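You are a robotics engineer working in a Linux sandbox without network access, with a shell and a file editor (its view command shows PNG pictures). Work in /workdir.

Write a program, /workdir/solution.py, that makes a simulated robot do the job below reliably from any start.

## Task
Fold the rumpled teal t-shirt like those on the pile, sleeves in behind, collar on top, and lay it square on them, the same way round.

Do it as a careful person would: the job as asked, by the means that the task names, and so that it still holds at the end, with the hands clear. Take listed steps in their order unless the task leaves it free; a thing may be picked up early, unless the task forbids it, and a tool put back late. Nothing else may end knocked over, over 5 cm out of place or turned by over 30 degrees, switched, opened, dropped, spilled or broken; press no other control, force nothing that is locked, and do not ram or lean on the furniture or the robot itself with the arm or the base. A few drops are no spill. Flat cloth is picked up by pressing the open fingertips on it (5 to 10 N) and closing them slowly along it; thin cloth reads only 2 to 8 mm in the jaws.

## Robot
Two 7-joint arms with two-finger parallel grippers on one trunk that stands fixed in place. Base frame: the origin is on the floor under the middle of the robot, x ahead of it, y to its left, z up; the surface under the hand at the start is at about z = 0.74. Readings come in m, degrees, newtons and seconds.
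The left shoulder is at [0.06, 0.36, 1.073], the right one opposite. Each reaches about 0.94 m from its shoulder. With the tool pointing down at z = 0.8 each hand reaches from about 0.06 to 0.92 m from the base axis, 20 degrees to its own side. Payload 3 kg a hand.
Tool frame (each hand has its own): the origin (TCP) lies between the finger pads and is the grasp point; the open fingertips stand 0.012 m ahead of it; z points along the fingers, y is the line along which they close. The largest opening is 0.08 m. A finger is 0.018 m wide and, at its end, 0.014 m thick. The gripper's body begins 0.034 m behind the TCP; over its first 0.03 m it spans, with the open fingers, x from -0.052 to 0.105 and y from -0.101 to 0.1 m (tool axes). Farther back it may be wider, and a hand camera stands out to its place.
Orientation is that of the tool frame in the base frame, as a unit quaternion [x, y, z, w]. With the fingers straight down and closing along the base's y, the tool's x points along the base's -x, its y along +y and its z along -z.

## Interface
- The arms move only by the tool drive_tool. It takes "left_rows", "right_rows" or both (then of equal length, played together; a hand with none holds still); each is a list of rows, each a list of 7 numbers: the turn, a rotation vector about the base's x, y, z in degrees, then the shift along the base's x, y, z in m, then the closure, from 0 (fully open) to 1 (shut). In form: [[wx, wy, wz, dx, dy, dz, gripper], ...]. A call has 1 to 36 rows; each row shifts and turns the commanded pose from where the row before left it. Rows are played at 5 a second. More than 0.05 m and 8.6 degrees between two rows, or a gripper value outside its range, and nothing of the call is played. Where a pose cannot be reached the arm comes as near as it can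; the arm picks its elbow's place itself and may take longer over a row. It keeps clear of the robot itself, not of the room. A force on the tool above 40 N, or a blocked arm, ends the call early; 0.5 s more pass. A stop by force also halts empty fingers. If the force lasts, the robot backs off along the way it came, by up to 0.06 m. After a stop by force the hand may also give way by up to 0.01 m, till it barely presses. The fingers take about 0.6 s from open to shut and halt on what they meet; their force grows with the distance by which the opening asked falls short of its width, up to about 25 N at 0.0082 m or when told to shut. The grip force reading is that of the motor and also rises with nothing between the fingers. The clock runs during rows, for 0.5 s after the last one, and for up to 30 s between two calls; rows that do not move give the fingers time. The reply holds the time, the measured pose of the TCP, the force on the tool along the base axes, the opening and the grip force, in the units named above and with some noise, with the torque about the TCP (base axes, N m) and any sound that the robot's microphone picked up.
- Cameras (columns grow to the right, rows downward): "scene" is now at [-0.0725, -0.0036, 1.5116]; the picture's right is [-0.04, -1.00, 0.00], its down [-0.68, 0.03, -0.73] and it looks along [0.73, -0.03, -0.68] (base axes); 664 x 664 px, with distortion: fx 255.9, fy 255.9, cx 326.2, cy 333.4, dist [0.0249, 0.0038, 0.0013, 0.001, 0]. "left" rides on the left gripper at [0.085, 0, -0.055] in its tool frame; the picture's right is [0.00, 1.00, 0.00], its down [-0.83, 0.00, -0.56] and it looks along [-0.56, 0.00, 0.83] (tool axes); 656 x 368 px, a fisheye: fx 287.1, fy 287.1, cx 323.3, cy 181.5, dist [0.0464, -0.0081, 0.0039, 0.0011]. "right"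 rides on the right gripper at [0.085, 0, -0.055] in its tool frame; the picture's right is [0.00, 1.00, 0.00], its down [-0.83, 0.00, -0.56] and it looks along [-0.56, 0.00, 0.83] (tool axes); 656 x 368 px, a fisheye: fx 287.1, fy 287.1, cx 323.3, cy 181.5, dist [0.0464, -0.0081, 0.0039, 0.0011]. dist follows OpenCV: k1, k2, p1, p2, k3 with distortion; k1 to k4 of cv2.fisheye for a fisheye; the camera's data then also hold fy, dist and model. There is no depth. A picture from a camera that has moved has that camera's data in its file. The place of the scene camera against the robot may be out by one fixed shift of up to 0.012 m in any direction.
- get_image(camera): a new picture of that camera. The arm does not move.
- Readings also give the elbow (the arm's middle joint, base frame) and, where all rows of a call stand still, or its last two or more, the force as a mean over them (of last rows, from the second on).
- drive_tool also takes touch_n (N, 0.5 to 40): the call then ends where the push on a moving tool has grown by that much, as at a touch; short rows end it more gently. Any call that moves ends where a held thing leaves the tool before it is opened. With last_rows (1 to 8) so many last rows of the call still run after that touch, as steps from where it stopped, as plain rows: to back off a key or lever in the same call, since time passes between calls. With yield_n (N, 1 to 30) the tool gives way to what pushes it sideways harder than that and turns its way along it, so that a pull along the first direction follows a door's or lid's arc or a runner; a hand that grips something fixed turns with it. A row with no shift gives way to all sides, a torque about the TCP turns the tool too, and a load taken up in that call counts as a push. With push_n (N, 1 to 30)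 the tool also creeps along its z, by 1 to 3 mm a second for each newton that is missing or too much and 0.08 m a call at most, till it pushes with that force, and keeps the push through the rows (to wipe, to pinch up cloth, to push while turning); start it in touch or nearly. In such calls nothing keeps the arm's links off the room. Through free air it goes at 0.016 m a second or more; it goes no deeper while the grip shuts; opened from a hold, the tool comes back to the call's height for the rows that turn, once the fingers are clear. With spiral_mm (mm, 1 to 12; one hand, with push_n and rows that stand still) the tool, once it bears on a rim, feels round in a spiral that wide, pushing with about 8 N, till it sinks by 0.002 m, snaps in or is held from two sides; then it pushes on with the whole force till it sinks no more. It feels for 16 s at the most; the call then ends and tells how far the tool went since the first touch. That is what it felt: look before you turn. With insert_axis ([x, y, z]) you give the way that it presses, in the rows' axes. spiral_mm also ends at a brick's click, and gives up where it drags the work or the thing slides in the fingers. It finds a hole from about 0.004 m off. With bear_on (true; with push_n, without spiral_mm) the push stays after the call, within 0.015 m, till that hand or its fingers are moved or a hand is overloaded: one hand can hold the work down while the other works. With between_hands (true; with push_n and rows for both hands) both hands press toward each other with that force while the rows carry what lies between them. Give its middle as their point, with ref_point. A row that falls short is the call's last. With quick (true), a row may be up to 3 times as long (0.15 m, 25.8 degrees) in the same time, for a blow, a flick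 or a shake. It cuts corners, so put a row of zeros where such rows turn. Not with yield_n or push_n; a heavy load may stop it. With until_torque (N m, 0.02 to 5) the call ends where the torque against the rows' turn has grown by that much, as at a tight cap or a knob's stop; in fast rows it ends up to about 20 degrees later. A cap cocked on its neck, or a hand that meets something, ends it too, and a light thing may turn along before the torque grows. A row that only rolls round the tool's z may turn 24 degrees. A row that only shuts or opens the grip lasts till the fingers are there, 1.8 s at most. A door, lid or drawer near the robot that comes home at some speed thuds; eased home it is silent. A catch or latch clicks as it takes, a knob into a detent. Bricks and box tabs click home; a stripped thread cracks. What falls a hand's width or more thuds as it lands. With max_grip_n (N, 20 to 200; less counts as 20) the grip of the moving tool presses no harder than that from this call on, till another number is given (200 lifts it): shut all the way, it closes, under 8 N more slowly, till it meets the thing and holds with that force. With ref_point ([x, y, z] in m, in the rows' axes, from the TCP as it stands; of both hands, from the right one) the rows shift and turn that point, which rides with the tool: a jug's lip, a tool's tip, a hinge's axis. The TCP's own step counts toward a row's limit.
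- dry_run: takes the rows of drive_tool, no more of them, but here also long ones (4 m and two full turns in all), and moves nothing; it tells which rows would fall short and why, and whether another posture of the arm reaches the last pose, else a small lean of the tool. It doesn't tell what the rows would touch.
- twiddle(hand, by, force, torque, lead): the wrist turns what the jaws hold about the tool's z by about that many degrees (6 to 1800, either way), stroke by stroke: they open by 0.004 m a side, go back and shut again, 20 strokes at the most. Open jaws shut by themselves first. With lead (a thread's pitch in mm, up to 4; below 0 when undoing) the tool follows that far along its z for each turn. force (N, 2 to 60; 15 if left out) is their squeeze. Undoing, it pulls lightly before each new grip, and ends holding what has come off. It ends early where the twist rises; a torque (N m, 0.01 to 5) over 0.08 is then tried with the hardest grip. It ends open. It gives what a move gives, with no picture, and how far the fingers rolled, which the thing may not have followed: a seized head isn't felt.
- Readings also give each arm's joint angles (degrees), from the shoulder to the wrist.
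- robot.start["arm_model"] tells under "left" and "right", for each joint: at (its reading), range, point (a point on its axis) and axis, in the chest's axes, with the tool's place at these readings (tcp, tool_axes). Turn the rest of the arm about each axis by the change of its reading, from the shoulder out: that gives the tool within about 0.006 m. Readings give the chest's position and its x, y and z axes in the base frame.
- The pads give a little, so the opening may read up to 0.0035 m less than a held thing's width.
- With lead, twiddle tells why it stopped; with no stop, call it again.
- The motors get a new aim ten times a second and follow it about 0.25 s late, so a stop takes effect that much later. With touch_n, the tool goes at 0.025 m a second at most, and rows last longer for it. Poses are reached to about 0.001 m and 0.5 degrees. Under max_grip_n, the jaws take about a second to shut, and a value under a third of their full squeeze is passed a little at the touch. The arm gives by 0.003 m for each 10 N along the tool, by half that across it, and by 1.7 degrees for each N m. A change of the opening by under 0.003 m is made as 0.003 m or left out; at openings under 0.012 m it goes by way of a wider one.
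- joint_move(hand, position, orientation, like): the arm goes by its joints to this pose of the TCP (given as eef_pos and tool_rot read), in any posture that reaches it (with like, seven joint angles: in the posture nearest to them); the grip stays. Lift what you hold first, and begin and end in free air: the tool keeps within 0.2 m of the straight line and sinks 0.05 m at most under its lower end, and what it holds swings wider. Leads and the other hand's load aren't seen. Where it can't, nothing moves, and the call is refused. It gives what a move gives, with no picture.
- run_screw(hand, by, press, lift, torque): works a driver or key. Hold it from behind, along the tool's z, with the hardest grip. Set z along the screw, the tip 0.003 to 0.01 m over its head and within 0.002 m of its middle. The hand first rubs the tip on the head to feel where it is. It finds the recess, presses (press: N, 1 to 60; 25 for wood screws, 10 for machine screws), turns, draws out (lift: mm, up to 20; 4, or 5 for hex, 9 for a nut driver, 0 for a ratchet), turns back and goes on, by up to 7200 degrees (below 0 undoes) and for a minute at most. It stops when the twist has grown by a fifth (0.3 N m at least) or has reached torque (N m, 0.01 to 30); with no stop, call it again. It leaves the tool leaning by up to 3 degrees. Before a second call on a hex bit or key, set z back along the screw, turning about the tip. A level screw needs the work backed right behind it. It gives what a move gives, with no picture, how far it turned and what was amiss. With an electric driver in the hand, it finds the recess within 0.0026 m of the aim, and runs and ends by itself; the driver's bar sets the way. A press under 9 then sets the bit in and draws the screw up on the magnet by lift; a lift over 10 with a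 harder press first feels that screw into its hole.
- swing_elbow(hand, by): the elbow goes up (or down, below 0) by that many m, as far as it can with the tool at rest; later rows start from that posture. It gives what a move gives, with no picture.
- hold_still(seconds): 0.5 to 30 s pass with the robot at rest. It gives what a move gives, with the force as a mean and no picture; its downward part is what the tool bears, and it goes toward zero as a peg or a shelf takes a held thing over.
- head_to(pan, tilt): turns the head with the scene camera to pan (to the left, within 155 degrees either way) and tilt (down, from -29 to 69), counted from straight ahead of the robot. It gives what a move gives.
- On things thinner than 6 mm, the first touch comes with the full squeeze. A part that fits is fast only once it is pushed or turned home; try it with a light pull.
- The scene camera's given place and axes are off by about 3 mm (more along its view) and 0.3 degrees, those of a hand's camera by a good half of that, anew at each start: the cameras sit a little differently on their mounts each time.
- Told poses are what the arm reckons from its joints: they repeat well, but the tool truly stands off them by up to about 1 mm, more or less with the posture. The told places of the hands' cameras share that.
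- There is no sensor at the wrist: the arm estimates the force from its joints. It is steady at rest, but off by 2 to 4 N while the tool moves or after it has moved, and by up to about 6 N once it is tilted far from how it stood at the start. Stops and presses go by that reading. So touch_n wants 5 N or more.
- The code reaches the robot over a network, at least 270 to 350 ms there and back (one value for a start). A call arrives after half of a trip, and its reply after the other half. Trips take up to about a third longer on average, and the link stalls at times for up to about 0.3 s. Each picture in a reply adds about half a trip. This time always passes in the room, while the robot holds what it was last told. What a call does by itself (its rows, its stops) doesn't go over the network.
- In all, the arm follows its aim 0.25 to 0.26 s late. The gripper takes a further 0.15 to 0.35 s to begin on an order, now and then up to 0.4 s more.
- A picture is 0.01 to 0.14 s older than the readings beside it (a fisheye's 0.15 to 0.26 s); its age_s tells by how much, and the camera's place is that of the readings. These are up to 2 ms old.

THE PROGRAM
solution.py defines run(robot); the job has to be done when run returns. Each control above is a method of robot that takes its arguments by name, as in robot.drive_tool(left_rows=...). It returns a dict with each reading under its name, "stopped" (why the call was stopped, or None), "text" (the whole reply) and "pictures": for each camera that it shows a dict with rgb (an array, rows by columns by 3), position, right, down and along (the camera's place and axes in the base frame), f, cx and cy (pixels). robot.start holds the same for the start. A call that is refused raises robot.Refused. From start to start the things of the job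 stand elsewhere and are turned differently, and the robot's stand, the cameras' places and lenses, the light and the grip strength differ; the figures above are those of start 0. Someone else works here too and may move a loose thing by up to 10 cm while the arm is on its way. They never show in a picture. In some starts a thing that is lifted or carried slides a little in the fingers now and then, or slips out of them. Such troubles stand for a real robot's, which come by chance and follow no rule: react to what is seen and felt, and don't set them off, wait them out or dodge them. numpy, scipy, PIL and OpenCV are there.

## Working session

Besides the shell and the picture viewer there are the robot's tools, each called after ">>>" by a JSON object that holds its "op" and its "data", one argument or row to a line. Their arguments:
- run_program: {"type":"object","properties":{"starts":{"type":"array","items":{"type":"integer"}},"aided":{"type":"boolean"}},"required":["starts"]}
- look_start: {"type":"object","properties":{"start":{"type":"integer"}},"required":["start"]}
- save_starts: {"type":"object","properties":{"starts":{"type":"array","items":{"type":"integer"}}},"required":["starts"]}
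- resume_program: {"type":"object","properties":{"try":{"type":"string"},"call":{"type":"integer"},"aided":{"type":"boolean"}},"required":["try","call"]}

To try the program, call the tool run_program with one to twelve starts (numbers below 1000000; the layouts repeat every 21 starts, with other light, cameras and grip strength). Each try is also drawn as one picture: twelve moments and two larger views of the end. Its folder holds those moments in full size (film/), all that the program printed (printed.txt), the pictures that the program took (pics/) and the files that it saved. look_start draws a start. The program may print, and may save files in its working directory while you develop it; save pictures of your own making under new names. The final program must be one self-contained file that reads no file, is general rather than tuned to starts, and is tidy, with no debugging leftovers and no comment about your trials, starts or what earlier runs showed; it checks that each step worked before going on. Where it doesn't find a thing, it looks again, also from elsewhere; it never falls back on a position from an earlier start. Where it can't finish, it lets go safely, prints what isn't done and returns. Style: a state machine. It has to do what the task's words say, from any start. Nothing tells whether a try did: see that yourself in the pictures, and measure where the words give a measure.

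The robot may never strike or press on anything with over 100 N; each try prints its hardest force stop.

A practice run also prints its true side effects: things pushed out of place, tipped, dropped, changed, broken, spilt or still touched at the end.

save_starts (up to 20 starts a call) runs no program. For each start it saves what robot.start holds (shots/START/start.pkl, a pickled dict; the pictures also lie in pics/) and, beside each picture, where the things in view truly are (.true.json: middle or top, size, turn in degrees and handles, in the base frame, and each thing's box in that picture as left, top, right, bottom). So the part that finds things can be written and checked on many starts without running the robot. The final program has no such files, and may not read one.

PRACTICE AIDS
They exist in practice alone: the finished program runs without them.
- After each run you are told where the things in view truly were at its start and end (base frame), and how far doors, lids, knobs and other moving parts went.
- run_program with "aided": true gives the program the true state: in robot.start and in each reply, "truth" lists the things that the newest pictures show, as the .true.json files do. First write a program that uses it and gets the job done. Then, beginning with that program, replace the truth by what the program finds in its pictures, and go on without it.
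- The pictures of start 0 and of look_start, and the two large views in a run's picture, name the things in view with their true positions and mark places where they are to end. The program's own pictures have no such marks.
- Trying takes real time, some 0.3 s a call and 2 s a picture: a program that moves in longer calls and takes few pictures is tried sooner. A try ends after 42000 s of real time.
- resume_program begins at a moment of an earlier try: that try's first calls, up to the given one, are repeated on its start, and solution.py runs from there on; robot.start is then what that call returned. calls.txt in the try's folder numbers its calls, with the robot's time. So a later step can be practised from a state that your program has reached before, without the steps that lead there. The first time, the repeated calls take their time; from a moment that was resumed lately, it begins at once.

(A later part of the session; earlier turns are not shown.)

>>> {"op": "run_program", "data": {
  "starts": [0,1,2,3,4,5,6,7,8,9,10,11],
  "aided": true
}}

```text
start 0: the program ran to its end; ended at 356 s after 132 calls; force stops 0; side effects: school pile was pushed out of place; picture: runs/023_start0/film.png
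truly, at the start (base frame, m): teal school t-shirt middle [0.711, 0.084, 0.766], its own corners (two of the hem, then the upper outer ends) [[0.727, 0.074, 0.741], [0.704, 0.137, 0.741], [0.689, 0.176, 0.745], [0.763, 0.0, 0.741]], the middle of its top edge [0.731, 0.197, 0.741], 24% lying open; suede brush middle [0.583, -0.375, 0.76], turned 0.0 degrees; folded school t-shirt middle [0.801, 0.487, 0.771], turned -89.0 degrees; folded school t-shirt middle [0.799, 0.49, 0.75], turned -91.0 degrees; dubbin pot middle [0.533, -0.47, 0.762], turned -80.0 degrees
truly, at the end (base frame, m): teal school t-shirt middle [0.707, 0.466, 0.794], its own corners (two of the hem, then the upper outer ends) [[0.793, 0.544, 0.785], [0.818, 0.496, 0.786], [0.69, 0.516, 0.799], [0.762, 0.442, 0.798]], the middle of its top edge [0.788, 0.536, 0.794], 26% lying open; suede brush middle [0.583, -0.375, 0.76], turned 0.0 degrees; dubbin pot middle [0.533, -0.47, 0.762], turned -80.0 degrees; bootlace box middle [0.633, -0.47, 0.755], turned -5.0 degrees; folded school t-shirt middle [0.702, 0.469, 0.771], turned -53.0 degrees; folded school t-shirt middle [0.698, 0.467, 0.75], turned -55.0 degrees; label feeder middle [0.794, -0.44, 0.777], turned -90.0 degrees; small brown carton left bottom flap middle [0.541, -0.645, 0.748], turned to 0.0 degrees (shut 90.0, open 0.0); small brown carton left wall middle [0.623, -0.645, 0.748], turned to 2.0 degrees (shut 90.0, open 0.0); small brown carton left top flap middle [0.705, -0.645, 0.748], turned to 0.0 degrees (shut 90.0, open 0.0); small brown carton front bottom flap middle [0.537, -0.68, 0.742], turned to 0.0 degrees (shut 90.0, open 0.0); small brown carton middle [0.623, -0.68, 0.742], turned -90.0 degrees
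truly, parts that move: small brown carton left bottom flap turns from 90 (shut) to 0 (open) degrees: 0 at the start, 0 to 0 on the way, 0 at the end; small brown carton left wall turns from 90 (shut) to 0 (open) degrees: 2 at the start, 2 to 2 on the way, 2 at the end; small brown carton front bottom flap turns from 90 (shut) to 0 (open) degrees: 0 at the start, 0 to 0 on the way, 0 at the end; small brown carton left top flap turns from 90 (shut) to 0 (open) degrees: 0 at the start, 0 to 0 on the way, 0 at the end; small brown carton front top flap turns from 90 (shut) to 0 (open) degrees: 0 at the start, 0 to 0 on the way, 0 at the end; small brown carton back bottom flap turns from 90 (shut) to 0 (open) degrees: 0 at the start, 0 to 0 on the way, 0 at the end; small brown carton back wall turns from 90 (shut) to 0 (open) degrees: 178 at the start, 178 to 178 on the way, 178 at the end
Not done: the pile is not back in its place.

start 1: the program ran to its end; ended at 377 s after 146 calls; force stops 3, the hardest at 40 N; side effects: none; picture: runs/023_start1/film.png
truly, at the start (base frame, m): teal school t-shirt middle [0.69, 0.098, 0.766], its own corners (two of the hem, then the upper outer ends) [[0.703, 0.085, 0.741], [0.696, 0.151, 0.741], [0.691, 0.193, 0.745], [0.72, 0.004, 0.741]], the middle of its top edge [0.737, 0.203, 0.741], 24% lying open; suede brush middle [0.533, -0.325, 0.76], turned 0.0 degrees; dubbin pot middle [0.483, -0.42, 0.762], turned -80.0 degrees; bootlace box middle [0.583, -0.42, 0.755], turned -5.0 degrees; label feeder middle [0.744, -0.39, 0.777], turned -90.0 degrees
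truly, at the end (base frame, m): teal school t-shirt middle [0.744, 0.518, 0.796], its own corners (two of the hem, then the upper outer ends) [[0.852, 0.563, 0.787], [0.83, 0.47, 0.785], [0.784, 0.565, 0.809], [0.793, 0.497, 0.793]], the middle of its top edge [0.849, 0.499, 0.783], 27% lying open; suede brush middle [0.533, -0.325, 0.76], turned 0.0 degrees; dubbin pot middle [0.483, -0.42, 0.762], turned -80.0 degrees; bootlace box middle [0.583, -0.42, 0.755], turned -5.0 degrees; label feeder middle [0.744, -0.39, 0.777], turned -90.0 degrees; folded school t-shirt middle [0.744, 0.514, 0.771], turned -89.0 degrees; small brown carton left bottom flap middle [0.49, -0.595, 0.748], turned to 0.0 degrees (shut 90.0, open 0.0); folded school t-shirt middle [0.743, 0.509, 0.75], turned -87.0 degrees; small brown carton left wall middle [0.573, -0.595, 0.748], turned to 2.0 degrees (shut 90.0, open 0.0); small brown carton front bottom flap middle [0.486, -0.63, 0.742], turned to 0.0 degrees (shut 90.0, open 0.0); small brown carton left top flap middle [0.655, -0.595, 0.748], turned to 0.0 degrees (shut 90.0, open 0.0); small brown carton middle [0.573, -0.63, 0.742], turned -90.0 degrees; small brown carton front top flap middle [0.659, -0.63, 0.742], turned to 0.0 degrees (shut 90.0, open 0.0)
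truly, parts that move: small brown carton left bottom flap turns from 90 (shut) to 0 (open) degrees: 0 at the start, 0 to 0 on the way, 0 at the end; small brown carton left wall turns from 90 (shut) to 0 (open) degrees: 2 at the start, 2 to 2 on the way, 2 at the end; small brown carton front bottom flap turns from 90 (shut) to 0 (open) degrees: 0 at the start, 0 to 0 on the way, 0 at the end; small brown carton left top flap turns from 90 (shut) to 0 (open) degrees: 0 at the start, 0 to 0 on the way, 0 at the end; small brown carton front top flap turns from 90 (shut) to 0 (open) degrees: 0 at the start, 0 to 0 on the way, 0 at the end; small brown carton back bottom flap turns from 90 (shut) to 0 (open) degrees: 0 at the start, 0 to 0 on the way, 0 at the end; small brown carton back wall turns from 90 (shut) to 0 (open) degrees: 178 at the start, 178 to 178 on the way, 178 at the end; small brown carton back top flap turns from 90 (shut) to 0 (open) degrees: 0 at the start, 0 to 0 on the way, 0 at the end
Setback: stopped in row 16 (left hand): the force on the tool passed its limit at 40 N (the readings are from after the stop); the commanded pose is now the measured one
Setback: stopped in row 19 (left hand): the force on the tool passed its limit at 40 N (the readings are from after the stop); the commanded pose is now the measured one
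Setback: stopped in row 18 (left hand): the force on the tool passed its limit at 40 N (the readings are from after the stop); the commanded pose is now the measured one
The shirt lies folded on the pile.

start 2: the program ran to its end; ended at 348 s after 134 calls; force stops 1, the hardest at 40 N; side effects: none; picture: runs/023_start2/film.png
truly, at the start (base frame, m): teal school t-shirt middle [0.709, -0.014, 0.766], its own corners (two of the hem, then the upper outer ends) [[0.724, -0.025, 0.741], [0.707, 0.04, 0.741], [0.695, 0.08, 0.745], [0.753, -0.102, 0.741]], the middle of its top edge [0.739, 0.097, 0.741], 24% lying open; suede brush middle [0.533, -0.425, 0.76], turned 0.0 degrees; folded school t-shirt middle [0.751, 0.437, 0.771], turned -89.0 degrees; label feeder middle [0.744, -0.49, 0.777], turned -90.0 degrees; folded school t-shirt middle [0.749, 0.44, 0.75], turned -91.0 degrees; bootlace box middle [0.583, -0.52, 0.755], turned -5.0 degrees
truly, at the end (base frame, m): teal school t-shirt middle [0.733, 0.434, 0.795], its own corners (two of the hem, then the upper outer ends) [[0.874, 0.461, 0.791], [0.854, 0.419, 0.801], [0.728, 0.489, 0.799], [0.727, 0.405, 0.798]], the middle of its top edge [0.82, 0.439, 0.797], 27% lying open; suede brush middle [0.533, -0.425, 0.76], turned 0.0 degrees; dubbin pot middle [0.483, -0.52, 0.762], turned -80.0 degrees; bootlace box middle [0.583, -0.52, 0.755], turned -5.0 degrees; label feeder middle [0.744, -0.49, 0.777], turned -90.0 degrees; folded school t-shirt middle [0.746, 0.431, 0.771], turned -88.0 degrees; folded school t-shirt middle [0.745, 0.431, 0.75], turned -88.0 degrees; small brown carton left bottom flap middle [0.49, -0.695, 0.748], turned to 0.0 degrees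 (shut 90.0, open 0.0); small brown carton left wall middle [0.573, -0.695, 0.748], turned to 2.0 degrees (shut 90.0, open 0.0)
truly, parts that move: small brown carton left bottom flap turns from 90 (shut) to 0 (open) degrees: 0 at the start, 0 to 0 on the way, 0 at the end; small brown carton left wall turns from 90 (shut) to 0 (open) degrees: 2 at the start, 2 to 2 on the way, 2 at the end; small brown carton front bottom flap turns from 90 (shut) to 0 (open) degrees: 0 at the start, 0 to 0 on the way, 0 at the end; small brown carton left top flap turns from 90 (shut) to 0 (open) degrees: 0 at the start, 0 to 0 on the way, 0 at the end; small brown carton front top flap turns from 90 (shut) to 0 (open) degrees: 0 at the start, 0 to 0 on the way, 0 at the end; small brown carton back bottom flap turns from 90 (shut) to 0 (open) degrees: 0 at the start, 0 to 0 on the way, 0 at the end
Setback: stopped in row 23 (left hand): the force on the tool passed its limit at 40 N (the readings are from after the stop); the commanded pose is now the measured one
The shirt lies folded on the pile.

start 3: the program ran to its end; ended at 402 s after 153 calls; force stops 3, the hardest at 40 N; side effects: school pile was pushed out of place; picture: runs/023_start3/film.png
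truly, at the start (base frame, m): teal school t-shirt middle [0.695, 0.164, 0.766], its own corners (two of the hem, then the upper outer ends) [[0.714, 0.165, 0.741], [0.66, 0.204, 0.741], [0.625, 0.228, 0.745], [0.785, 0.124, 0.741]], the middle of its top edge [0.648, 0.269, 0.741], 24% lying open; suede brush middle [0.533, -0.325, 0.76], turned 0.0 degrees; dubbin pot middle [0.483, -0.42, 0.762], turned -80.0 degrees; folded school t-shirt middle [0.751, 0.537, 0.771], turned -89.0 degrees; bootlace box middle [0.583, -0.42, 0.755], turned -5.0 degrees; folded school t-shirt middle [0.749, 0.54, 0.75], turned -91.0 degrees; label feeder middle [0.744, -0.39, 0.777], turned -90.0 degrees
truly, at the end (base frame, m): teal school t-shirt middle [0.726, 0.454, 0.796], its own corners (two of the hem, then the upper outer ends) [[0.838, 0.545, 0.761], [0.755, 0.384, 0.803], [0.788, 0.5, 0.8], [0.75, 0.425, 0.79]], the middle of its top edge [0.841, 0.445, 0.782], 29% lying open; suede brush middle [0.533, -0.325, 0.76], turned 0.0 degrees; dubbin pot middle [0.483, -0.42, 0.762], turned -80.0 degrees; bootlace box middle [0.583, -0.42, 0.755], turned -5.0 degrees; folded school t-shirt middle [0.726, 0.452, 0.771], turned -89.0 degrees; label feeder middle [0.744, -0.39, 0.777], turned -90.0 degrees; folded school t-shirt middle [0.726, 0.448, 0.75], turned -87.0 degrees; small brown carton left bottom flap middle [0.49, -0.595, 0.748], turned to 0.0 degrees (shut 90.0, open 0.0); small brown carton left wall middle [0.573, -0.595, 0.748], turned to 2.0 degrees (shut 90.0, open 0.0); small brown carton left top flap middle [0.655, -0.595, 0.748], turned to 0.0 degrees (shut 90.0, open 0.0); small brown carton front bottom flap middle [0.486, -0.63, 0.742], turned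 to 0.0 degrees (shut 90.0, open 0.0); small brown carton middle [0.573, -0.63, 0.742], turned -90.0 degrees; small brown carton front top flap middle [0.659, -0.63, 0.742], turned to 0.0 degrees (shut 90.0, open 0.0)
truly, parts that move: small brown carton left bottom flap turns from 90 (shut) to 0 (open) degrees: 0 at the start, 0 to 0 on the way, 0 at the end; small brown carton left wall turns from 90 (shut) to 0 (open) degrees: 2 at the start, 2 to 2 on the way, 2 at the end; small brown carton front bottom flap turns from 90 (shut) to 0 (open) degrees: 0 at the start, 0 to 0 on the way, 0 at the end; small brown carton left top flap turns from 90 (shut) to 0 (open) degrees: 0 at the start, 0 to 0 on the way, 0 at the end; small brown carton front top flap turns from 90 (shut) to 0 (open) degrees: 0 at the start, 0 to 0 on the way, 0 at the end; small brown carton back bottom flap turns from 90 (shut) to 0 (open) degrees: 0 at the start, 0 to 0 on the way, 0 at the end; small brown carton back wall turns from 90 (shut) to 0 (open) degrees: 178 at the start, 178 to 178 on the way, 178 at the end; small brown carton back top flap turns from 90 (shut) to 0 (open) degrees: 0 at the start, 0 to 0 on the way, 0 at the end
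Setback: stopped in row 16 (left hand): the force on the tool passed its limit at 40 N (the readings are from after the stop); the commanded pose is now the measured one
Setback: stopped in row 17 (left hand): the force on the tool passed its limit at 40 N (the readings are from after the stop); the commanded pose is now the measured one
Setback: stopped in row 17 (left hand): the force on the tool passed its limit at 40 N (the readings are from after the stop); the commanded pose is now the measured one
Not done: the pile is not back in its place.

start 4: the program ran to its end; ended at 362 s after 136 calls; force stops 1, the hardest at 40 N; side effects: none; picture: runs/023_start4/film.png
truly, at the start (base frame, m): teal school t-shirt middle [0.669, 0.072, 0.766], its own corners (two of the hem, then the upper outer ends) [[0.683, 0.059, 0.741], [0.675, 0.125, 0.741], [0.669, 0.167, 0.745], [0.701, -0.021, 0.741]], the middle of its top edge [0.714, 0.178, 0.741], 24% lying open; suede brush middle [0.533, -0.325, 0.76], turned 0.0 degrees; label feeder middle [0.744, -0.39, 0.777], turned -90.0 degrees; bootlace box middle [0.583, -0.42, 0.755], turned -5.0 degrees; dubbin pot middle [0.483, -0.42, 0.762], turned -80.0 degrees
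truly, at the end (base frame, m): teal school t-shirt middle [0.738, 0.538, 0.796], its own corners (two of the hem, then the upper outer ends) [[0.826, 0.603, 0.783], [0.822, 0.497, 0.787], [0.781, 0.593, 0.809], [0.79, 0.518, 0.792]], the middle of its top edge [0.857, 0.55, 0.783], 28% lying open; suede brush middle [0.533, -0.325, 0.76], turned 0.0 degrees; dubbin pot middle [0.483, -0.42, 0.762], turned -80.0 degrees; bootlace box middle [0.583, -0.42, 0.755], turned -5.0 degrees; label feeder middle [0.744, -0.39, 0.777], turned -90.0 degrees; small brown carton left bottom flap middle [0.49, -0.595, 0.748], turned to 0.0 degrees (shut 90.0, open 0.0); small brown carton left wall middle [0.573, -0.595, 0.748], turned to 2.0 degrees (shut 90.0, open 0.0); folded school t-shirt middle [0.745, 0.53, 0.771], turned -87.0 degrees; folded school t-shirt middle [0.743, 0.531, 0.75], turned -87.0 degrees; small brown carton front bottom flap middle [0.486, -0.63, 0.742], turned to 0.0 degrees (shut 90.0, open 0.0); small brown carton left top flap middle [0.655, -0.595, 0.748], turned to 0.0 degrees (shut 90.0, open 0.0); small brown carton middle [0.573, -0.63, 0.742], turned -90.0 degrees; small brown carton front top flap middle [0.659, -0.63, 0.742], turned to 0.0 degrees (shut 90.0, open 0.0)
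truly, parts that move: small brown carton left bottom flap turns from 90 (shut) to 0 (open) degrees: 0 at the start, 0 to 0 on the way, 0 at the end; small brown carton left wall turns from 90 (shut) to 0 (open) degrees: 2 at the start, 2 to 2 on the way, 2 at the end; small brown carton front bottom flap turns from 90 (shut) to 0 (open) degrees: 0 at the start, 0 to 0 on the way, 0 at the end; small brown carton left top flap turns from 90 (shut) to 0 (open) degrees: 0 at the start, 0 to 0 on the way, 0 at the end; small brown carton front top flap turns from 90 (shut) to 0 (open) degrees: 0 at the start, 0 to 0 on the way, 0 at the end; small brown carton back bottom flap turns from 90 (shut) to 0 (open) degrees: 0 at the start, 0 to 0 on the way, 0 at the end; small brown carton back wall turns from 90 (shut) to 0 (open) degrees: 178 at the start, 178 to 178 on the way, 178 at the end; small brown carton back top flap turns from 90 (shut) to 0 (open) degrees: 0 at the start, 0 to 0 on the way, 0 at the end
Setback: stopped in row 20 (left hand): the force on the tool passed its limit at 40 N (the readings are from after the stop); the commanded pose is now the measured one
The shirt lies folded on the pile.

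start 5: the program ran to its end; ended at 380 s after 146 calls; force stops 2, the hardest at 40 N; side effects: none; picture: runs/023_start5/film.png
truly, at the start (base frame, m): teal school t-shirt middle [0.658, 0.116, 0.766], its own corners (two of the hem, then the upper outer ends) [[0.676, 0.11, 0.741], [0.64, 0.166, 0.741], [0.616, 0.201, 0.745], [0.727, 0.045, 0.741]], the middle of its top edge [0.653, 0.231, 0.741], 24% lying open; folded school t-shirt middle [0.751, 0.487, 0.771], turned -89.0 degrees; suede brush middle [0.533, -0.375, 0.76], turned 0.0 degrees; folded school t-shirt middle [0.749, 0.49, 0.75], turned -91.0 degrees; dubbin pot middle [0.483, -0.47, 0.762], turned -80.0 degrees; bootlace box middle [0.583, -0.47, 0.755], turned -5.0 degrees; label feeder middle [0.744, -0.44, 0.777], turned -90.0 degrees
truly, at the end (base frame, m): teal school t-shirt middle [0.739, 0.488, 0.795], its own corners (two of the hem, then the upper outer ends) [[0.858, 0.516, 0.79], [0.865, 0.438, 0.789], [0.747, 0.548, 0.797], [0.75, 0.435, 0.796]], the middle of its top edge [0.835, 0.495, 0.802], 27% lying open; suede brush middle [0.533, -0.375, 0.76], turned 0.0 degrees; dubbin pot middle [0.483, -0.47, 0.762], turned -80.0 degrees; bootlace box middle [0.583, -0.47, 0.755], turned -5.0 degrees; label feeder middle [0.744, -0.44, 0.777], turned -90.0 degrees; folded school t-shirt middle [0.75, 0.486, 0.771], turned -89.0 degrees; folded school t-shirt middle [0.746, 0.48, 0.75], turned -87.0 degrees; small brown carton left bottom flap middle [0.49, -0.645, 0.748], turned to 0.0 degrees (shut 90.0, open 0.0); small brown carton left wall middle [0.573, -0.645, 0.748], turned to 2.0 degrees (shut 90.0, open 0.0); small brown carton left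 top flap middle [0.655, -0.645, 0.748], turned to 0.0 degrees (shut 90.0, open 0.0); small brown carton front bottom flap middle [0.486, -0.68, 0.742], turned to 0.0 degrees (shut 90.0, open 0.0); small brown carton middle [0.573, -0.68, 0.742], turned -90.0 degrees
truly, parts that move: small brown carton left bottom flap turns from 90 (shut) to 0 (open) degrees: 0 at the start, 0 to 0 on the way, 0 at the end; small brown carton left wall turns from 90 (shut) to 0 (open) degrees: 2 at the start, 2 to 2 on the way, 2 at the end; small brown carton left top flap turns from 90 (shut) to 0 (open) degrees: 0 at the start, 0 to 0 on the way, 0 at the end; small brown carton front bottom flap turns from 90 (shut) to 0 (open) degrees: 0 at the start, 0 to 0 on the way, 0 at the end; small brown carton front top flap turns from 90 (shut) to 0 (open) degrees: 0 at the start, 0 to 0 on the way, 0 at the end; small brown carton back bottom flap turns from 90 (shut) to 0 (open) degrees: 0 at the start, 0 to 0 on the way, 0 at the end; small brown carton back wall turns from 90 (shut) to 0 (open) degrees: 178 at the start, 178 to 178 on the way, 178 at the end
Setback: stopped in row 15 (left hand): the force on the tool passed its limit at 40 N (the readings are from after the stop); the commanded pose is now the measured one
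Setback: stopped in row 24 (left hand): the force on the tool passed its limit at 40 N (the readings are from after the stop); the commanded pose is now the measured one
The shirt lies folded on the pile.

start 6: the program ran to its end; ended at 365 s after 143 calls; force stops 2, the hardest at 40 N; side effects: none; picture: runs/023_start6/film.png
truly, at the start (base frame, m): teal school t-shirt middle [0.727, 0.164, 0.766], its own corners (two of the hem, then the upper outer ends) [[0.744, 0.157, 0.741], [0.714, 0.216, 0.741], [0.695, 0.254, 0.745], [0.788, 0.087, 0.741]], the middle of its top edge [0.734, 0.279, 0.741], 24% lying open; suede brush middle [0.583, -0.325, 0.76], turned 0.0 degrees; label feeder middle [0.794, -0.39, 0.777], turned -90.0 degrees; bootlace box middle [0.633, -0.42, 0.755], turned -5.0 degrees; folded school t-shirt middle [0.801, 0.537, 0.771], turned -89.0 degrees; dubbin pot middle [0.533, -0.42, 0.762], turned -80.0 degrees
truly, at the end (base frame, m): teal school t-shirt middle [0.788, 0.527, 0.796], its own corners (two of the hem, then the upper outer ends) [[0.907, 0.577, 0.791], [0.878, 0.502, 0.783], [0.828, 0.567, 0.802], [0.807, 0.473, 0.801]], the middle of its top edge [0.891, 0.532, 0.79], 25% lying open; suede brush middle [0.583, -0.325, 0.76], turned 0.0 degrees; dubbin pot middle [0.533, -0.42, 0.762], turned -80.0 degrees; bootlace box middle [0.633, -0.42, 0.755], turned -5.0 degrees; label feeder middle [0.794, -0.39, 0.777], turned -90.0 degrees; small brown carton left bottom flap middle [0.541, -0.595, 0.748], turned to 0.0 degrees (shut 90.0, open 0.0); small brown carton left wall middle [0.623, -0.595, 0.748], turned to 2.0 degrees (shut 90.0, open 0.0); folded school t-shirt middle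 [0.8, 0.528, 0.771], turned -88.0 degrees; folded school t-shirt middle [0.797, 0.528, 0.75], turned -87.0 degrees; small brown carton front bottom flap middle [0.537, -0.63, 0.742], turned to 0.0 degrees (shut 90.0, open 0.0); small brown carton left top flap middle [0.705, -0.595, 0.748], turned to 0.0 degrees (shut 90.0, open 0.0); small brown carton middle [0.623, -0.63, 0.742], turned -90.0 degrees; small brown carton front top flap middle [0.709, -0.63, 0.742], turned to 0.0 degrees (shut 90.0, open 0.0)
truly, parts that move: small brown carton left bottom flap turns from 90 (shut) to 0 (open) degrees: 0 at the start, 0 to 0 on the way, 0 at the end; small brown carton left wall turns from 90 (shut) to 0 (open) degrees: 2 at the start, 2 to 2 on the way, 2 at the end; small brown carton front bottom flap turns from 90 (shut) to 0 (open) degrees: 0 at the start, 0 to 0 on the way, 0 at the end; small brown carton left top flap turns from 90 (shut) to 0 (open) degrees: 0 at the start, 0 to 0 on the way, 0 at the end; small brown carton front top flap turns from 90 (shut) to 0 (open) degrees: 0 at the start, 0 to 0 on the way, 0 at the end; small brown carton back bottom flap turns from 90 (shut) to 0 (open) degrees: 0 at the start, 0 to 0 on the way, 0 at the end; small brown carton back wall turns from 90 (shut) to 0 (open) degrees: 178 at the start, 178 to 178 on the way, 178 at the end; small brown carton back top flap turns from 90 (shut) to 0 (open) degrees: 0 at the start, 0 to 0 on the way, 0 at the end
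Setback: stopped in row 26 (left hand): the force on the tool passed its limit at 40 N (the readings are from after the stop); the commanded pose is now the measured one
Setback: stopped in row 16 (left hand): the force on the tool passed its limit at 40 N (the readings are from after the stop); the commanded pose is now the measured one
The shirt lies folded on the pile.

start 7: the program ran to its end; ended at 375 s after 148 calls; force stops 2, the hardest at 40 N; side effects: none; picture: runs/023_start7/film.png
truly, at the start (base frame, m): teal school t-shirt middle [0.712, -0.005, 0.766], its own corners (two of the hem, then the upper outer ends) [[0.73, -0.011, 0.741], [0.693, 0.045, 0.741], [0.669, 0.08, 0.745], [0.782, -0.075, 0.741]], the middle of its top edge [0.705, 0.11, 0.741], 24% lying open; suede brush middle [0.583, -0.425, 0.76], turned 0.0 degrees; folded school t-shirt middle [0.801, 0.437, 0.771], turned -89.0 degrees; dubbin pot middle [0.533, -0.52, 0.762], turned -80.0 degrees; bootlace box middle [0.633, -0.52, 0.755], turned -5.0 degrees; folded school t-shirt middle [0.799, 0.44, 0.75], turned -91.0 degrees; label feeder middle [0.794, -0.49, 0.777], turned -90.0 degrees
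truly, at the end (base frame, m): teal school t-shirt middle [0.789, 0.433, 0.799], its own corners (two of the hem, then the upper outer ends) [[0.889, 0.445, 0.794], [0.875, 0.402, 0.784], [0.832, 0.482, 0.798], [0.799, 0.397, 0.801]], the middle of its top edge [0.905, 0.441, 0.785], 25% lying open; suede brush middle [0.583, -0.425, 0.76], turned 0.0 degrees; dubbin pot middle [0.533, -0.52, 0.762], turned -80.0 degrees; bootlace box middle [0.633, -0.52, 0.755], turned -5.0 degrees; label feeder middle [0.794, -0.49, 0.777], turned -90.0 degrees; folded school t-shirt middle [0.804, 0.432, 0.771], turned -87.0 degrees; folded school t-shirt middle [0.801, 0.431, 0.75], turned -87.0 degrees; small brown carton left bottom flap middle [0.54, -0.695, 0.748], turned to 0.0 degrees (shut 90.0, open 0.0); small brown carton left wall middle [0.623, -0.695, 0.748], turned to 2.0 degrees (shut 90.0, open 0.0)
truly, parts that move: small brown carton left bottom flap turns from 90 (shut) to 0 (open) degrees: 0 at the start, 0 to 0 on the way, 0 at the end; small brown carton left wall turns from 90 (shut) to 0 (open) degrees: 2 at the start, 2 to 2 on the way, 2 at the end; small brown carton front bottom flap turns from 90 (shut) to 0 (open) degrees: 0 at the start, 0 to 0 on the way, 0 at the end; small brown carton left top flap turns from 90 (shut) to 0 (open) degrees: 0 at the start, 0 to 0 on the way, 0 at the end; small brown carton front top flap turns from 90 (shut) to 0 (open) degrees: 0 at the start, 0 to 0 on the way, 0 at the end; small brown carton back bottom flap turns from 90 (shut) to 0 (open) degrees: 0 at the start, 0 to 0 on the way, 0 at the end
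Setback: stopped in row 21 (left hand): the force on the tool passed its limit at 40 N (the readings are from after the stop); the commanded pose is now the measured one
Setback: stopped in row 15 (left hand): the force on the tool passed its limit at 40 N (the readings are from after the stop); the commanded pose is now the measured one
Not done: cap.

start 8: the program ran to its end; ended at 366 s after 145 calls; force stops 1, the hardest at 40 N; side effects: none; picture: runs/023_start8/film.png
truly, at the start (base frame, m): teal school t-shirt middle [0.687, -0.037, 0.766], its own corners (two of the hem, then the upper outer ends) [[0.703, -0.047, 0.741], [0.679, 0.016, 0.741], [0.663, 0.055, 0.745], [0.74, -0.12, 0.741]], the middle of its top edge [0.704, 0.076, 0.741], 24% lying open; suede brush middle [0.533, -0.425, 0.76], turned 0.0 degrees; folded school t-shirt middle [0.751, 0.437, 0.771], turned -89.0 degrees; folded school t-shirt middle [0.749, 0.44, 0.75], turned -91.0 degrees; bootlace box middle [0.583, -0.52, 0.755], turned -5.0 degrees; dubbin pot middle [0.483, -0.52, 0.762], turned -80.0 degrees; label feeder middle [0.744, -0.49, 0.777], turned -90.0 degrees
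truly, at the end (base frame, m): teal school t-shirt middle [0.721, 0.438, 0.797], its own corners (two of the hem, then the upper outer ends) [[0.866, 0.497, 0.797], [0.824, 0.404, 0.791], [0.749, 0.492, 0.798], [0.738, 0.377, 0.795]], the middle of its top edge [0.817, 0.447, 0.79], 25% lying open; suede brush middle [0.533, -0.425, 0.76], turned 0.0 degrees; dubbin pot middle [0.483, -0.52, 0.762], turned -80.0 degrees; bootlace box middle [0.583, -0.52, 0.755], turned -5.0 degrees; label feeder middle [0.744, -0.49, 0.777], turned -90.0 degrees; folded school t-shirt middle [0.745, 0.436, 0.771], turned -87.0 degrees; folded school t-shirt middle [0.744, 0.436, 0.75], turned -88.0 degrees; small brown carton left bottom flap middle [0.49, -0.695, 0.748], turned to 0.0 degrees (shut 90.0, open 0.0); small brown carton left wall middle [0.573, -0.695, 0.748], turned to 2.0 degrees (shut 90.0, open 0.0)
truly, parts that move: small brown carton left bottom flap turns from 90 (shut) to 0 (open) degrees: 0 at the start, 0 to 0 on the way, 0 at the end; small brown carton left wall turns from 90 (shut) to 0 (open) degrees: 2 at the start, 2 to 2 on the way, 2 at the end; small brown carton front bottom flap turns from 90 (shut) to 0 (open) degrees: 0 at the start, 0 to 0 on the way, 0 at the end; small brown carton left top flap turns from 90 (shut) to 0 (open) degrees: 0 at the start, 0 to 0 on the way, 0 at the end; small brown carton front top flap turns from 90 (shut) to 0 (open) degrees: 0 at the start, 0 to 0 on the way, 0 at the end; small brown carton back bottom flap turns from 90 (shut) to 0 (open) degrees: 0 at the start, 0 to 0 on the way, 0 at the end
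Setback: stopped in row 23 (left hand): the force on the tool passed its limit at 40 N (the readings are from after the stop); the commanded pose is now the measured one
The shirt lies folded on the pile.

start 9: the program ran to its end; ended at 332 s after 126 calls; force stops 0; side effects: none; picture: runs/023_start9/film.png
truly, at the start (base frame, m): teal school t-shirt middle [0.655, 0.017, 0.766], its own corners (two of the hem, then the upper outer ends) [[0.673, 0.013, 0.741], [0.631, 0.065, 0.741], [0.604, 0.097, 0.745], [0.731, -0.046, 0.741]], the middle of its top edge [0.637, 0.131, 0.741], 24% lying open; folded school t-shirt middle [0.751, 0.437, 0.771], turned -89.0 degrees; suede brush middle [0.533, -0.425, 0.76], turned 0.0 degrees; folded school t-shirt middle [0.749, 0.44, 0.75], turned -91.0 degrees; dubbin pot middle [0.483, -0.52, 0.762], turned -80.0 degrees; bootlace box middle [0.583, -0.52, 0.755], turned -5.0 degrees
truly, at the end (base frame, m): teal school t-shirt middle [0.739, 0.435, 0.798], its own corners (two of the hem, then the upper outer ends) [[0.828, 0.475, 0.804], [0.811, 0.42, 0.794], [0.777, 0.479, 0.799], [0.777, 0.391, 0.797]], the middle of its top edge [0.854, 0.434, 0.783], 25% lying open; suede brush middle [0.533, -0.425, 0.76], turned 0.0 degrees; dubbin pot middle [0.483, -0.52, 0.762], turned -80.0 degrees; bootlace box middle [0.583, -0.52, 0.755], turned -5.0 degrees; label feeder middle [0.744, -0.49, 0.777], turned -90.0 degrees; folded school t-shirt middle [0.752, 0.434, 0.771], turned -86.0 degrees; folded school t-shirt middle [0.748, 0.432, 0.75], turned -85.0 degrees; small brown carton left bottom flap middle [0.49, -0.695, 0.748], turned to 0.0 degrees (shut 90.0, open 0.0);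 small brown carton left wall middle [0.573, -0.695, 0.748], turned to 2.0 degrees (shut 90.0, open 0.0)
truly, parts that move: small brown carton left bottom flap turns from 90 (shut) to 0 (open) degrees: 0 at the start, 0 to 0 on the way, 0 at the end; small brown carton left wall turns from 90 (shut) to 0 (open) degrees: 2 at the start, 2 to 2 on the way, 2 at the end; small brown carton front bottom flap turns from 90 (shut) to 0 (open) degrees: 0 at the start, 0 to 0 on the way, 0 at the end; small brown carton left top flap turns from 90 (shut) to 0 (open) degrees: 0 at the start, 0 to 0 on the way, 0 at the end; small brown carton front top flap turns from 90 (shut) to 0 (open) degrees: 0 at the start, 0 to 0 on the way, 0 at the end; small brown carton back bottom flap turns from 90 (shut) to 0 (open) degrees: 0 at the start, 0 to 0 on the way, 0 at the end
The shirt lies folded on the pile.

start 10: the program ran to its end; ended at 366 s after 143 calls; force stops 1, the hardest at 40 N; side effects: none; picture: runs/023_start10/film.png
truly, at the start (base frame, m): teal school t-shirt middle [0.711, -0.034, 0.766], its own corners (two of the hem, then the upper outer ends) [[0.726, -0.045, 0.741], [0.711, 0.02, 0.741], [0.7, 0.061, 0.745], [0.753, -0.123, 0.741]], the middle of its top edge [0.744, 0.076, 0.741], 24% lying open; suede brush middle [0.583, -0.425, 0.76], turned 0.0 degrees; label feeder middle [0.794, -0.49, 0.777], turned -90.0 degrees; bootlace box middle [0.633, -0.52, 0.755], turned -5.0 degrees; dubbin pot middle [0.533, -0.52, 0.762], turned -80.0 degrees
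truly, at the end (base frame, m): teal school t-shirt middle [0.786, 0.425, 0.796], its own corners (two of the hem, then the upper outer ends) [[0.902, 0.449, 0.789], [0.876, 0.412, 0.789], [0.819, 0.483, 0.805], [0.812, 0.378, 0.792]], the middle of its top edge [0.895, 0.434, 0.793], 25% lying open; suede brush middle [0.583, -0.425, 0.76], turned 0.0 degrees; dubbin pot middle [0.533, -0.52, 0.762], turned -80.0 degrees; bootlace box middle [0.633, -0.52, 0.755], turned -5.0 degrees; label feeder middle [0.794, -0.49, 0.777], turned -90.0 degrees; folded school t-shirt middle [0.798, 0.43, 0.771], turned -88.0 degrees; folded school t-shirt middle [0.797, 0.43, 0.75], turned -86.0 degrees; small brown carton left bottom flap middle [0.54, -0.695, 0.748], turned to 0.0 degrees (shut 90.0, open 0.0); small brown carton left wall middle [0.623, -0.695, 0.748], turned to 2.0 degrees (shut 90.0, open 0.0)
truly, parts that move: small brown carton left bottom flap turns from 90 (shut) to 0 (open) degrees: 0 at the start, 0 to 0 on the way, 0 at the end; small brown carton left wall turns from 90 (shut) to 0 (open) degrees: 2 at the start, 2 to 2 on the way, 2 at the end; small brown carton front bottom flap turns from 90 (shut) to 0 (open) degrees: 0 at the start, 0 to 0 on the way, 0 at the end; small brown carton left top flap turns from 90 (shut) to 0 (open) degrees: 0 at the start, 0 to 0 on the way, 0 at the end; small brown carton front top flap turns from 90 (shut) to 0 (open) degrees: 0 at the start, 0 to 0 on the way, 0 at the end; small brown carton back bottom flap turns from 90 (shut) to 0 (open) degrees: 0 at the start, 0 to 0 on the way, 0 at the end
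Setback: stopped in row 19 (left hand): the force on the tool passed its limit at 40 N (the readings are from after the stop); the commanded pose is now the measured one
The shirt lies folded on the pile.

start 11: the program ran to its end; ended at 201 s after 82 calls; force stops 0; side effects: none; picture: runs/023_start11/film.png
truly, at the start (base frame, m): teal school t-shirt middle [0.703, 0.033, 0.766], its own corners (two of the hem, then the upper outer ends) [[0.718, 0.022, 0.741], [0.703, 0.087, 0.741], [0.693, 0.128, 0.745], [0.744, -0.057, 0.741]], the middle of its top edge [0.737, 0.143, 0.741], 24% lying open; suede brush middle [0.583, -0.425, 0.76], turned 0.0 degrees; label feeder middle [0.794, -0.49, 0.777], turned -90.0 degrees; bootlace box middle [0.633, -0.52, 0.755], turned -5.0 degrees; dubbin pot middle [0.533, -0.52, 0.762], turned -80.0 degrees
truly, at the end (base frame, m): teal school t-shirt middle [0.756, 0.015, 0.746], its own corners (two of the hem, then the upper outer ends) [[0.669, 0.038, 0.755], [0.839, 0.265, 0.752], [0.556, 0.131, 0.748], [0.856, -0.22, 0.755]], the middle of its top edge [0.641, -0.113, 0.742], 67% lying open; suede brush middle [0.583, -0.425, 0.76], turned 0.0 degrees; dubbin pot middle [0.533, -0.52, 0.762], turned -80.0 degrees; bootlace box middle [0.633, -0.52, 0.755], turned -5.0 degrees; label feeder middle [0.794, -0.49, 0.777], turned -90.0 degrees; small brown carton left bottom flap middle [0.54, -0.695, 0.748], turned to 0.0 degrees (shut 90.0, open 0.0); small brown carton left wall middle [0.623, -0.695, 0.748], turned to 2.0 degrees (shut 90.0, open 0.0)
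truly, parts that move: small brown carton left bottom flap turns from 90 (shut) to 0 (open) degrees: 0 at the start, 0 to 0 on the way, 0 at the end; small brown carton left wall turns from 90 (shut) to 0 (open) degrees: 2 at the start, 2 to 2 on the way, 2 at the end
Setback: the fingers missed the cloth
Setback: the fingers missed the cloth
Setback: the fingers missed the cloth
The shirt lies folded on the pile.
```

```bash
cd /workdir/dev; python3 - <<'EOF'
import glob,cv2,numpy as np
for k in range(12):
    print(k,[f.split('/')[-1][:-4] for f in sorted(glob.glob(f'/workdir/runs/023_start{k}/p*.png')) if any(t in f for t in('strip','packet','turned','check','return','fetch','laid'))])
EOF
cat top.py; cat pile.py
```

```text
0 ['p080_strip_left', 'p089_packet_left', 'p101_turned_right', 'p103_fetch_pile_left', 'p110_fetch_pile_left', 'p112_turned_right', 'p124_check_lay_left', 'p126_check_lay_right', 'p131_return_pile_left']
1 ['p078_strip_left', 'p087_packet_left', 'p099_turned_right', 'p101_fetch_pile_left', 'p108_fetch_pile_left', 'p110_turned_right', 'p122_check_lay_left', 'p124_check_lay_right', 'p129_return_pile_left', 'p131_return_pile_left', 'p136_return_pile_left', 'p138_return_pile_left', 'p143_return_pile_left', 'p145_return_pile_left']
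2 ['p072_strip_left', 'p082_packet_left', 'p095_turned_right', 'p098_fetch_pile_left', 'p104_fetch_pile_left', 'p106_turned_right', 'p119_check_lay_left', 'p121_check_lay_right', 'p126_return_pile_left', 'p128_return_pile_left', 'p133_return_pile_left']
3 ['p085_strip_left', 'p094_packet_left', 'p106_turned_right', 'p108_fetch_pile_left', 'p115_fetch_pile_left', 'p117_turned_right', 'p129_check_lay_left', 'p131_check_lay_right', 'p136_return_pile_left', 'p138_return_pile_left', 'p143_return_pile_left', 'p145_return_pile_left', 'p150_return_pile_left', 'p152_return_pile_left']
4 ['p078_strip_left', 'p087_packet_left', 'p099_turned_right', 'p101_fetch_pile_left', 'p108_fetch_pile_left', 'p110_turned_right', 'p122_check_lay_left', 'p124_check_lay_right', 'p129_return_pile_left', 'p131_return_pile_left', 'p135_return_pile_left']
5 ['p080_strip_left', 'p089_packet_left', 'p101_turned_right', 'p103_fetch_pile_left', 'p110_fetch_pile_left', 'p112_turned_right', 'p124_check_lay_left', 'p126_check_lay_right', 'p131_return_pile_left', 'p133_return_pile_left', 'p138_return_pile_left', 'p140_return_pile_left', 'p145_return_pile_left']
6 ['p077_strip_left', 'p086_packet_left', 'p098_turned_right', 'p100_fetch_pile_left', 'p107_fetch_pile_left', 'p109_turned_right', 'p121_check_lay_left', 'p124_check_lay_right', 'p129_return_pile_left', 'p131_return_pile_left', 'p136_return_pile_left', 'p138_return_pile_left', 'p142_return_pile_left']
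7 ['p082_strip_left', 'p092_packet_left', 'p104_turned_right', 'p106_fetch_pile_left', 'p112_fetch_pile_left', 'p114_turned_right', 'p127_check_lay_left', 'p129_check_lay_right', 'p135_return_pile_left', 'p137_return_pile_left', 'p142_return_pile_left', 'p147_return_pile_left']
8 ['p082_strip_left', 'p092_packet_left', 'p105_turned_right', 'p108_fetch_pile_left', 'p115_fetch_pile_left', 'p117_turned_right', 'p130_check_lay_left', 'p132_check_lay_right', 'p137_return_pile_left', 'p139_return_pile_left', 'p144_return_pile_left']
9 ['p073_strip_left', 'p083_packet_left', 'p095_turned_right', 'p097_fetch_pile_left', 'p103_fetch_pile_left', 'p105_turned_right', 'p118_check_lay_left', 'p120_check_lay_right', 'p125_return_pile_left']
10 ['p082_strip_left', 'p092_packet_left', 'p104_turned_right', 'p107_fetch_pile_left', 'p113_fetch_pile_left', 'p115_turned_right', 'p128_check_lay_left', 'p130_check_lay_right', 'p135_return_pile_left', 'p137_return_pile_left', 'p142_return_pile_left']
11 []
import sys,glob,re
from cam import *
# usage: top.py run cols size lane:call ...  : contrast-stretched top views of the mat
run=sys.argv[1]; cols=int(sys.argv[2]); size=int(sys.argv[3]); ims=[]
for a in sys.argv[4:]:
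    k,pat=a.split(':')
    for f in sorted(glob.glob(f'/workdir/runs/{run}_start{k}/p[0-9]*.png')):
        n=os.path.basename(f)[:-4]
        if n.endswith('scene') or not (int(n[1:4])==int(pat) if pat.isdigit() else re.search(pat,n)): continue
        c=load(f); im=ortho(c,0.745,0.48,0.94,-0.28,0.36,0.001).astype(np.float32)
        r,g,b=np.moveaxis(im,-1,0); m=(r<0.7*np.minimum(g,b)-4)
        v=(g+b)/2; med=np.median(v[m]) if m.any() else 100
        s=np.clip(150+(v/med-1)*330,0,255)
        im[m]=np.stack([s*0.55,s,s],-1)[m]
        im=np.ascontiguousarray(grid(np.clip(im,0,255).astype(np.uint8),0.94,0.36,0.001))
        for o in c['truth']:
            if 'lies_open' in o:
                for key,v in o.items():
                    if isinstance(v,list) and v and isinstance(v[0],list) and len(v)==4 and 'own' in key:
                        for i,p in enumerate(v): cv2.circle(im,(int((0.36-p[1])*1000),int((0.94-p[0])*1000)),4,(255,0,0) if i<2 else (255,0,255),-1)
        cv2.putText(im,f'{k} {n[:-5]}',(5,im.shape[0]-8),0,0.8,(255,255,0),2); ims.append(im)
save('/workdir/dev/o.png',tile(ims,cols,size)); print(len(ims))
import sys,glob,re
from cam import *
# usage: pile.py run lanes pattern cols size : top views round the pile
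run=sys.argv[1]; lanes=sys.argv[2].split(','); pat=sys.argv[3]; cols=int(sys.argv[4]); size=int(sys.argv[5])
ims=[]
for k in lanes:
    L=open(f'/workdir/runs/{run}_start{k}/log.txt').read()
    m=re.search(r'pile \[([\d.]+),([\d.]+)\]',L); px,py=float(m[1]),float(m[2])
    for f in sorted(glob.glob(f'/workdir/runs/{run}_start{k}/p[0-9]*.png')):
        n=os.path.basename(f)[:-4]
        if not re.search(pat,n): continue
        c=load(f); s=0.0007
        x1,y1=px+0.18,py+0.17
        im=np.ascontiguousarray(np.clip(ortho(c,0.79 if 'survey' not in n else 0.773,px-0.18,x1,py-0.17,y1,s)*1.0,0,255).astype(np.uint8))
        P=lambda x,y:(int((y1-y)/s),int((x1-x)/s))
        cv2.rectangle(im,P(px+0.1145,py+0.0905),P(px-0.1145,py-0.0905),(255,255,0),1)
        cv2.putText(im,f'{k} {n}',(5,im.shape[0]-10),0,0.7,(255,255,255),2); ims.append(im)
save('/workdir/dev/o.png',tile(ims,cols,size)); print(len(ims))
```

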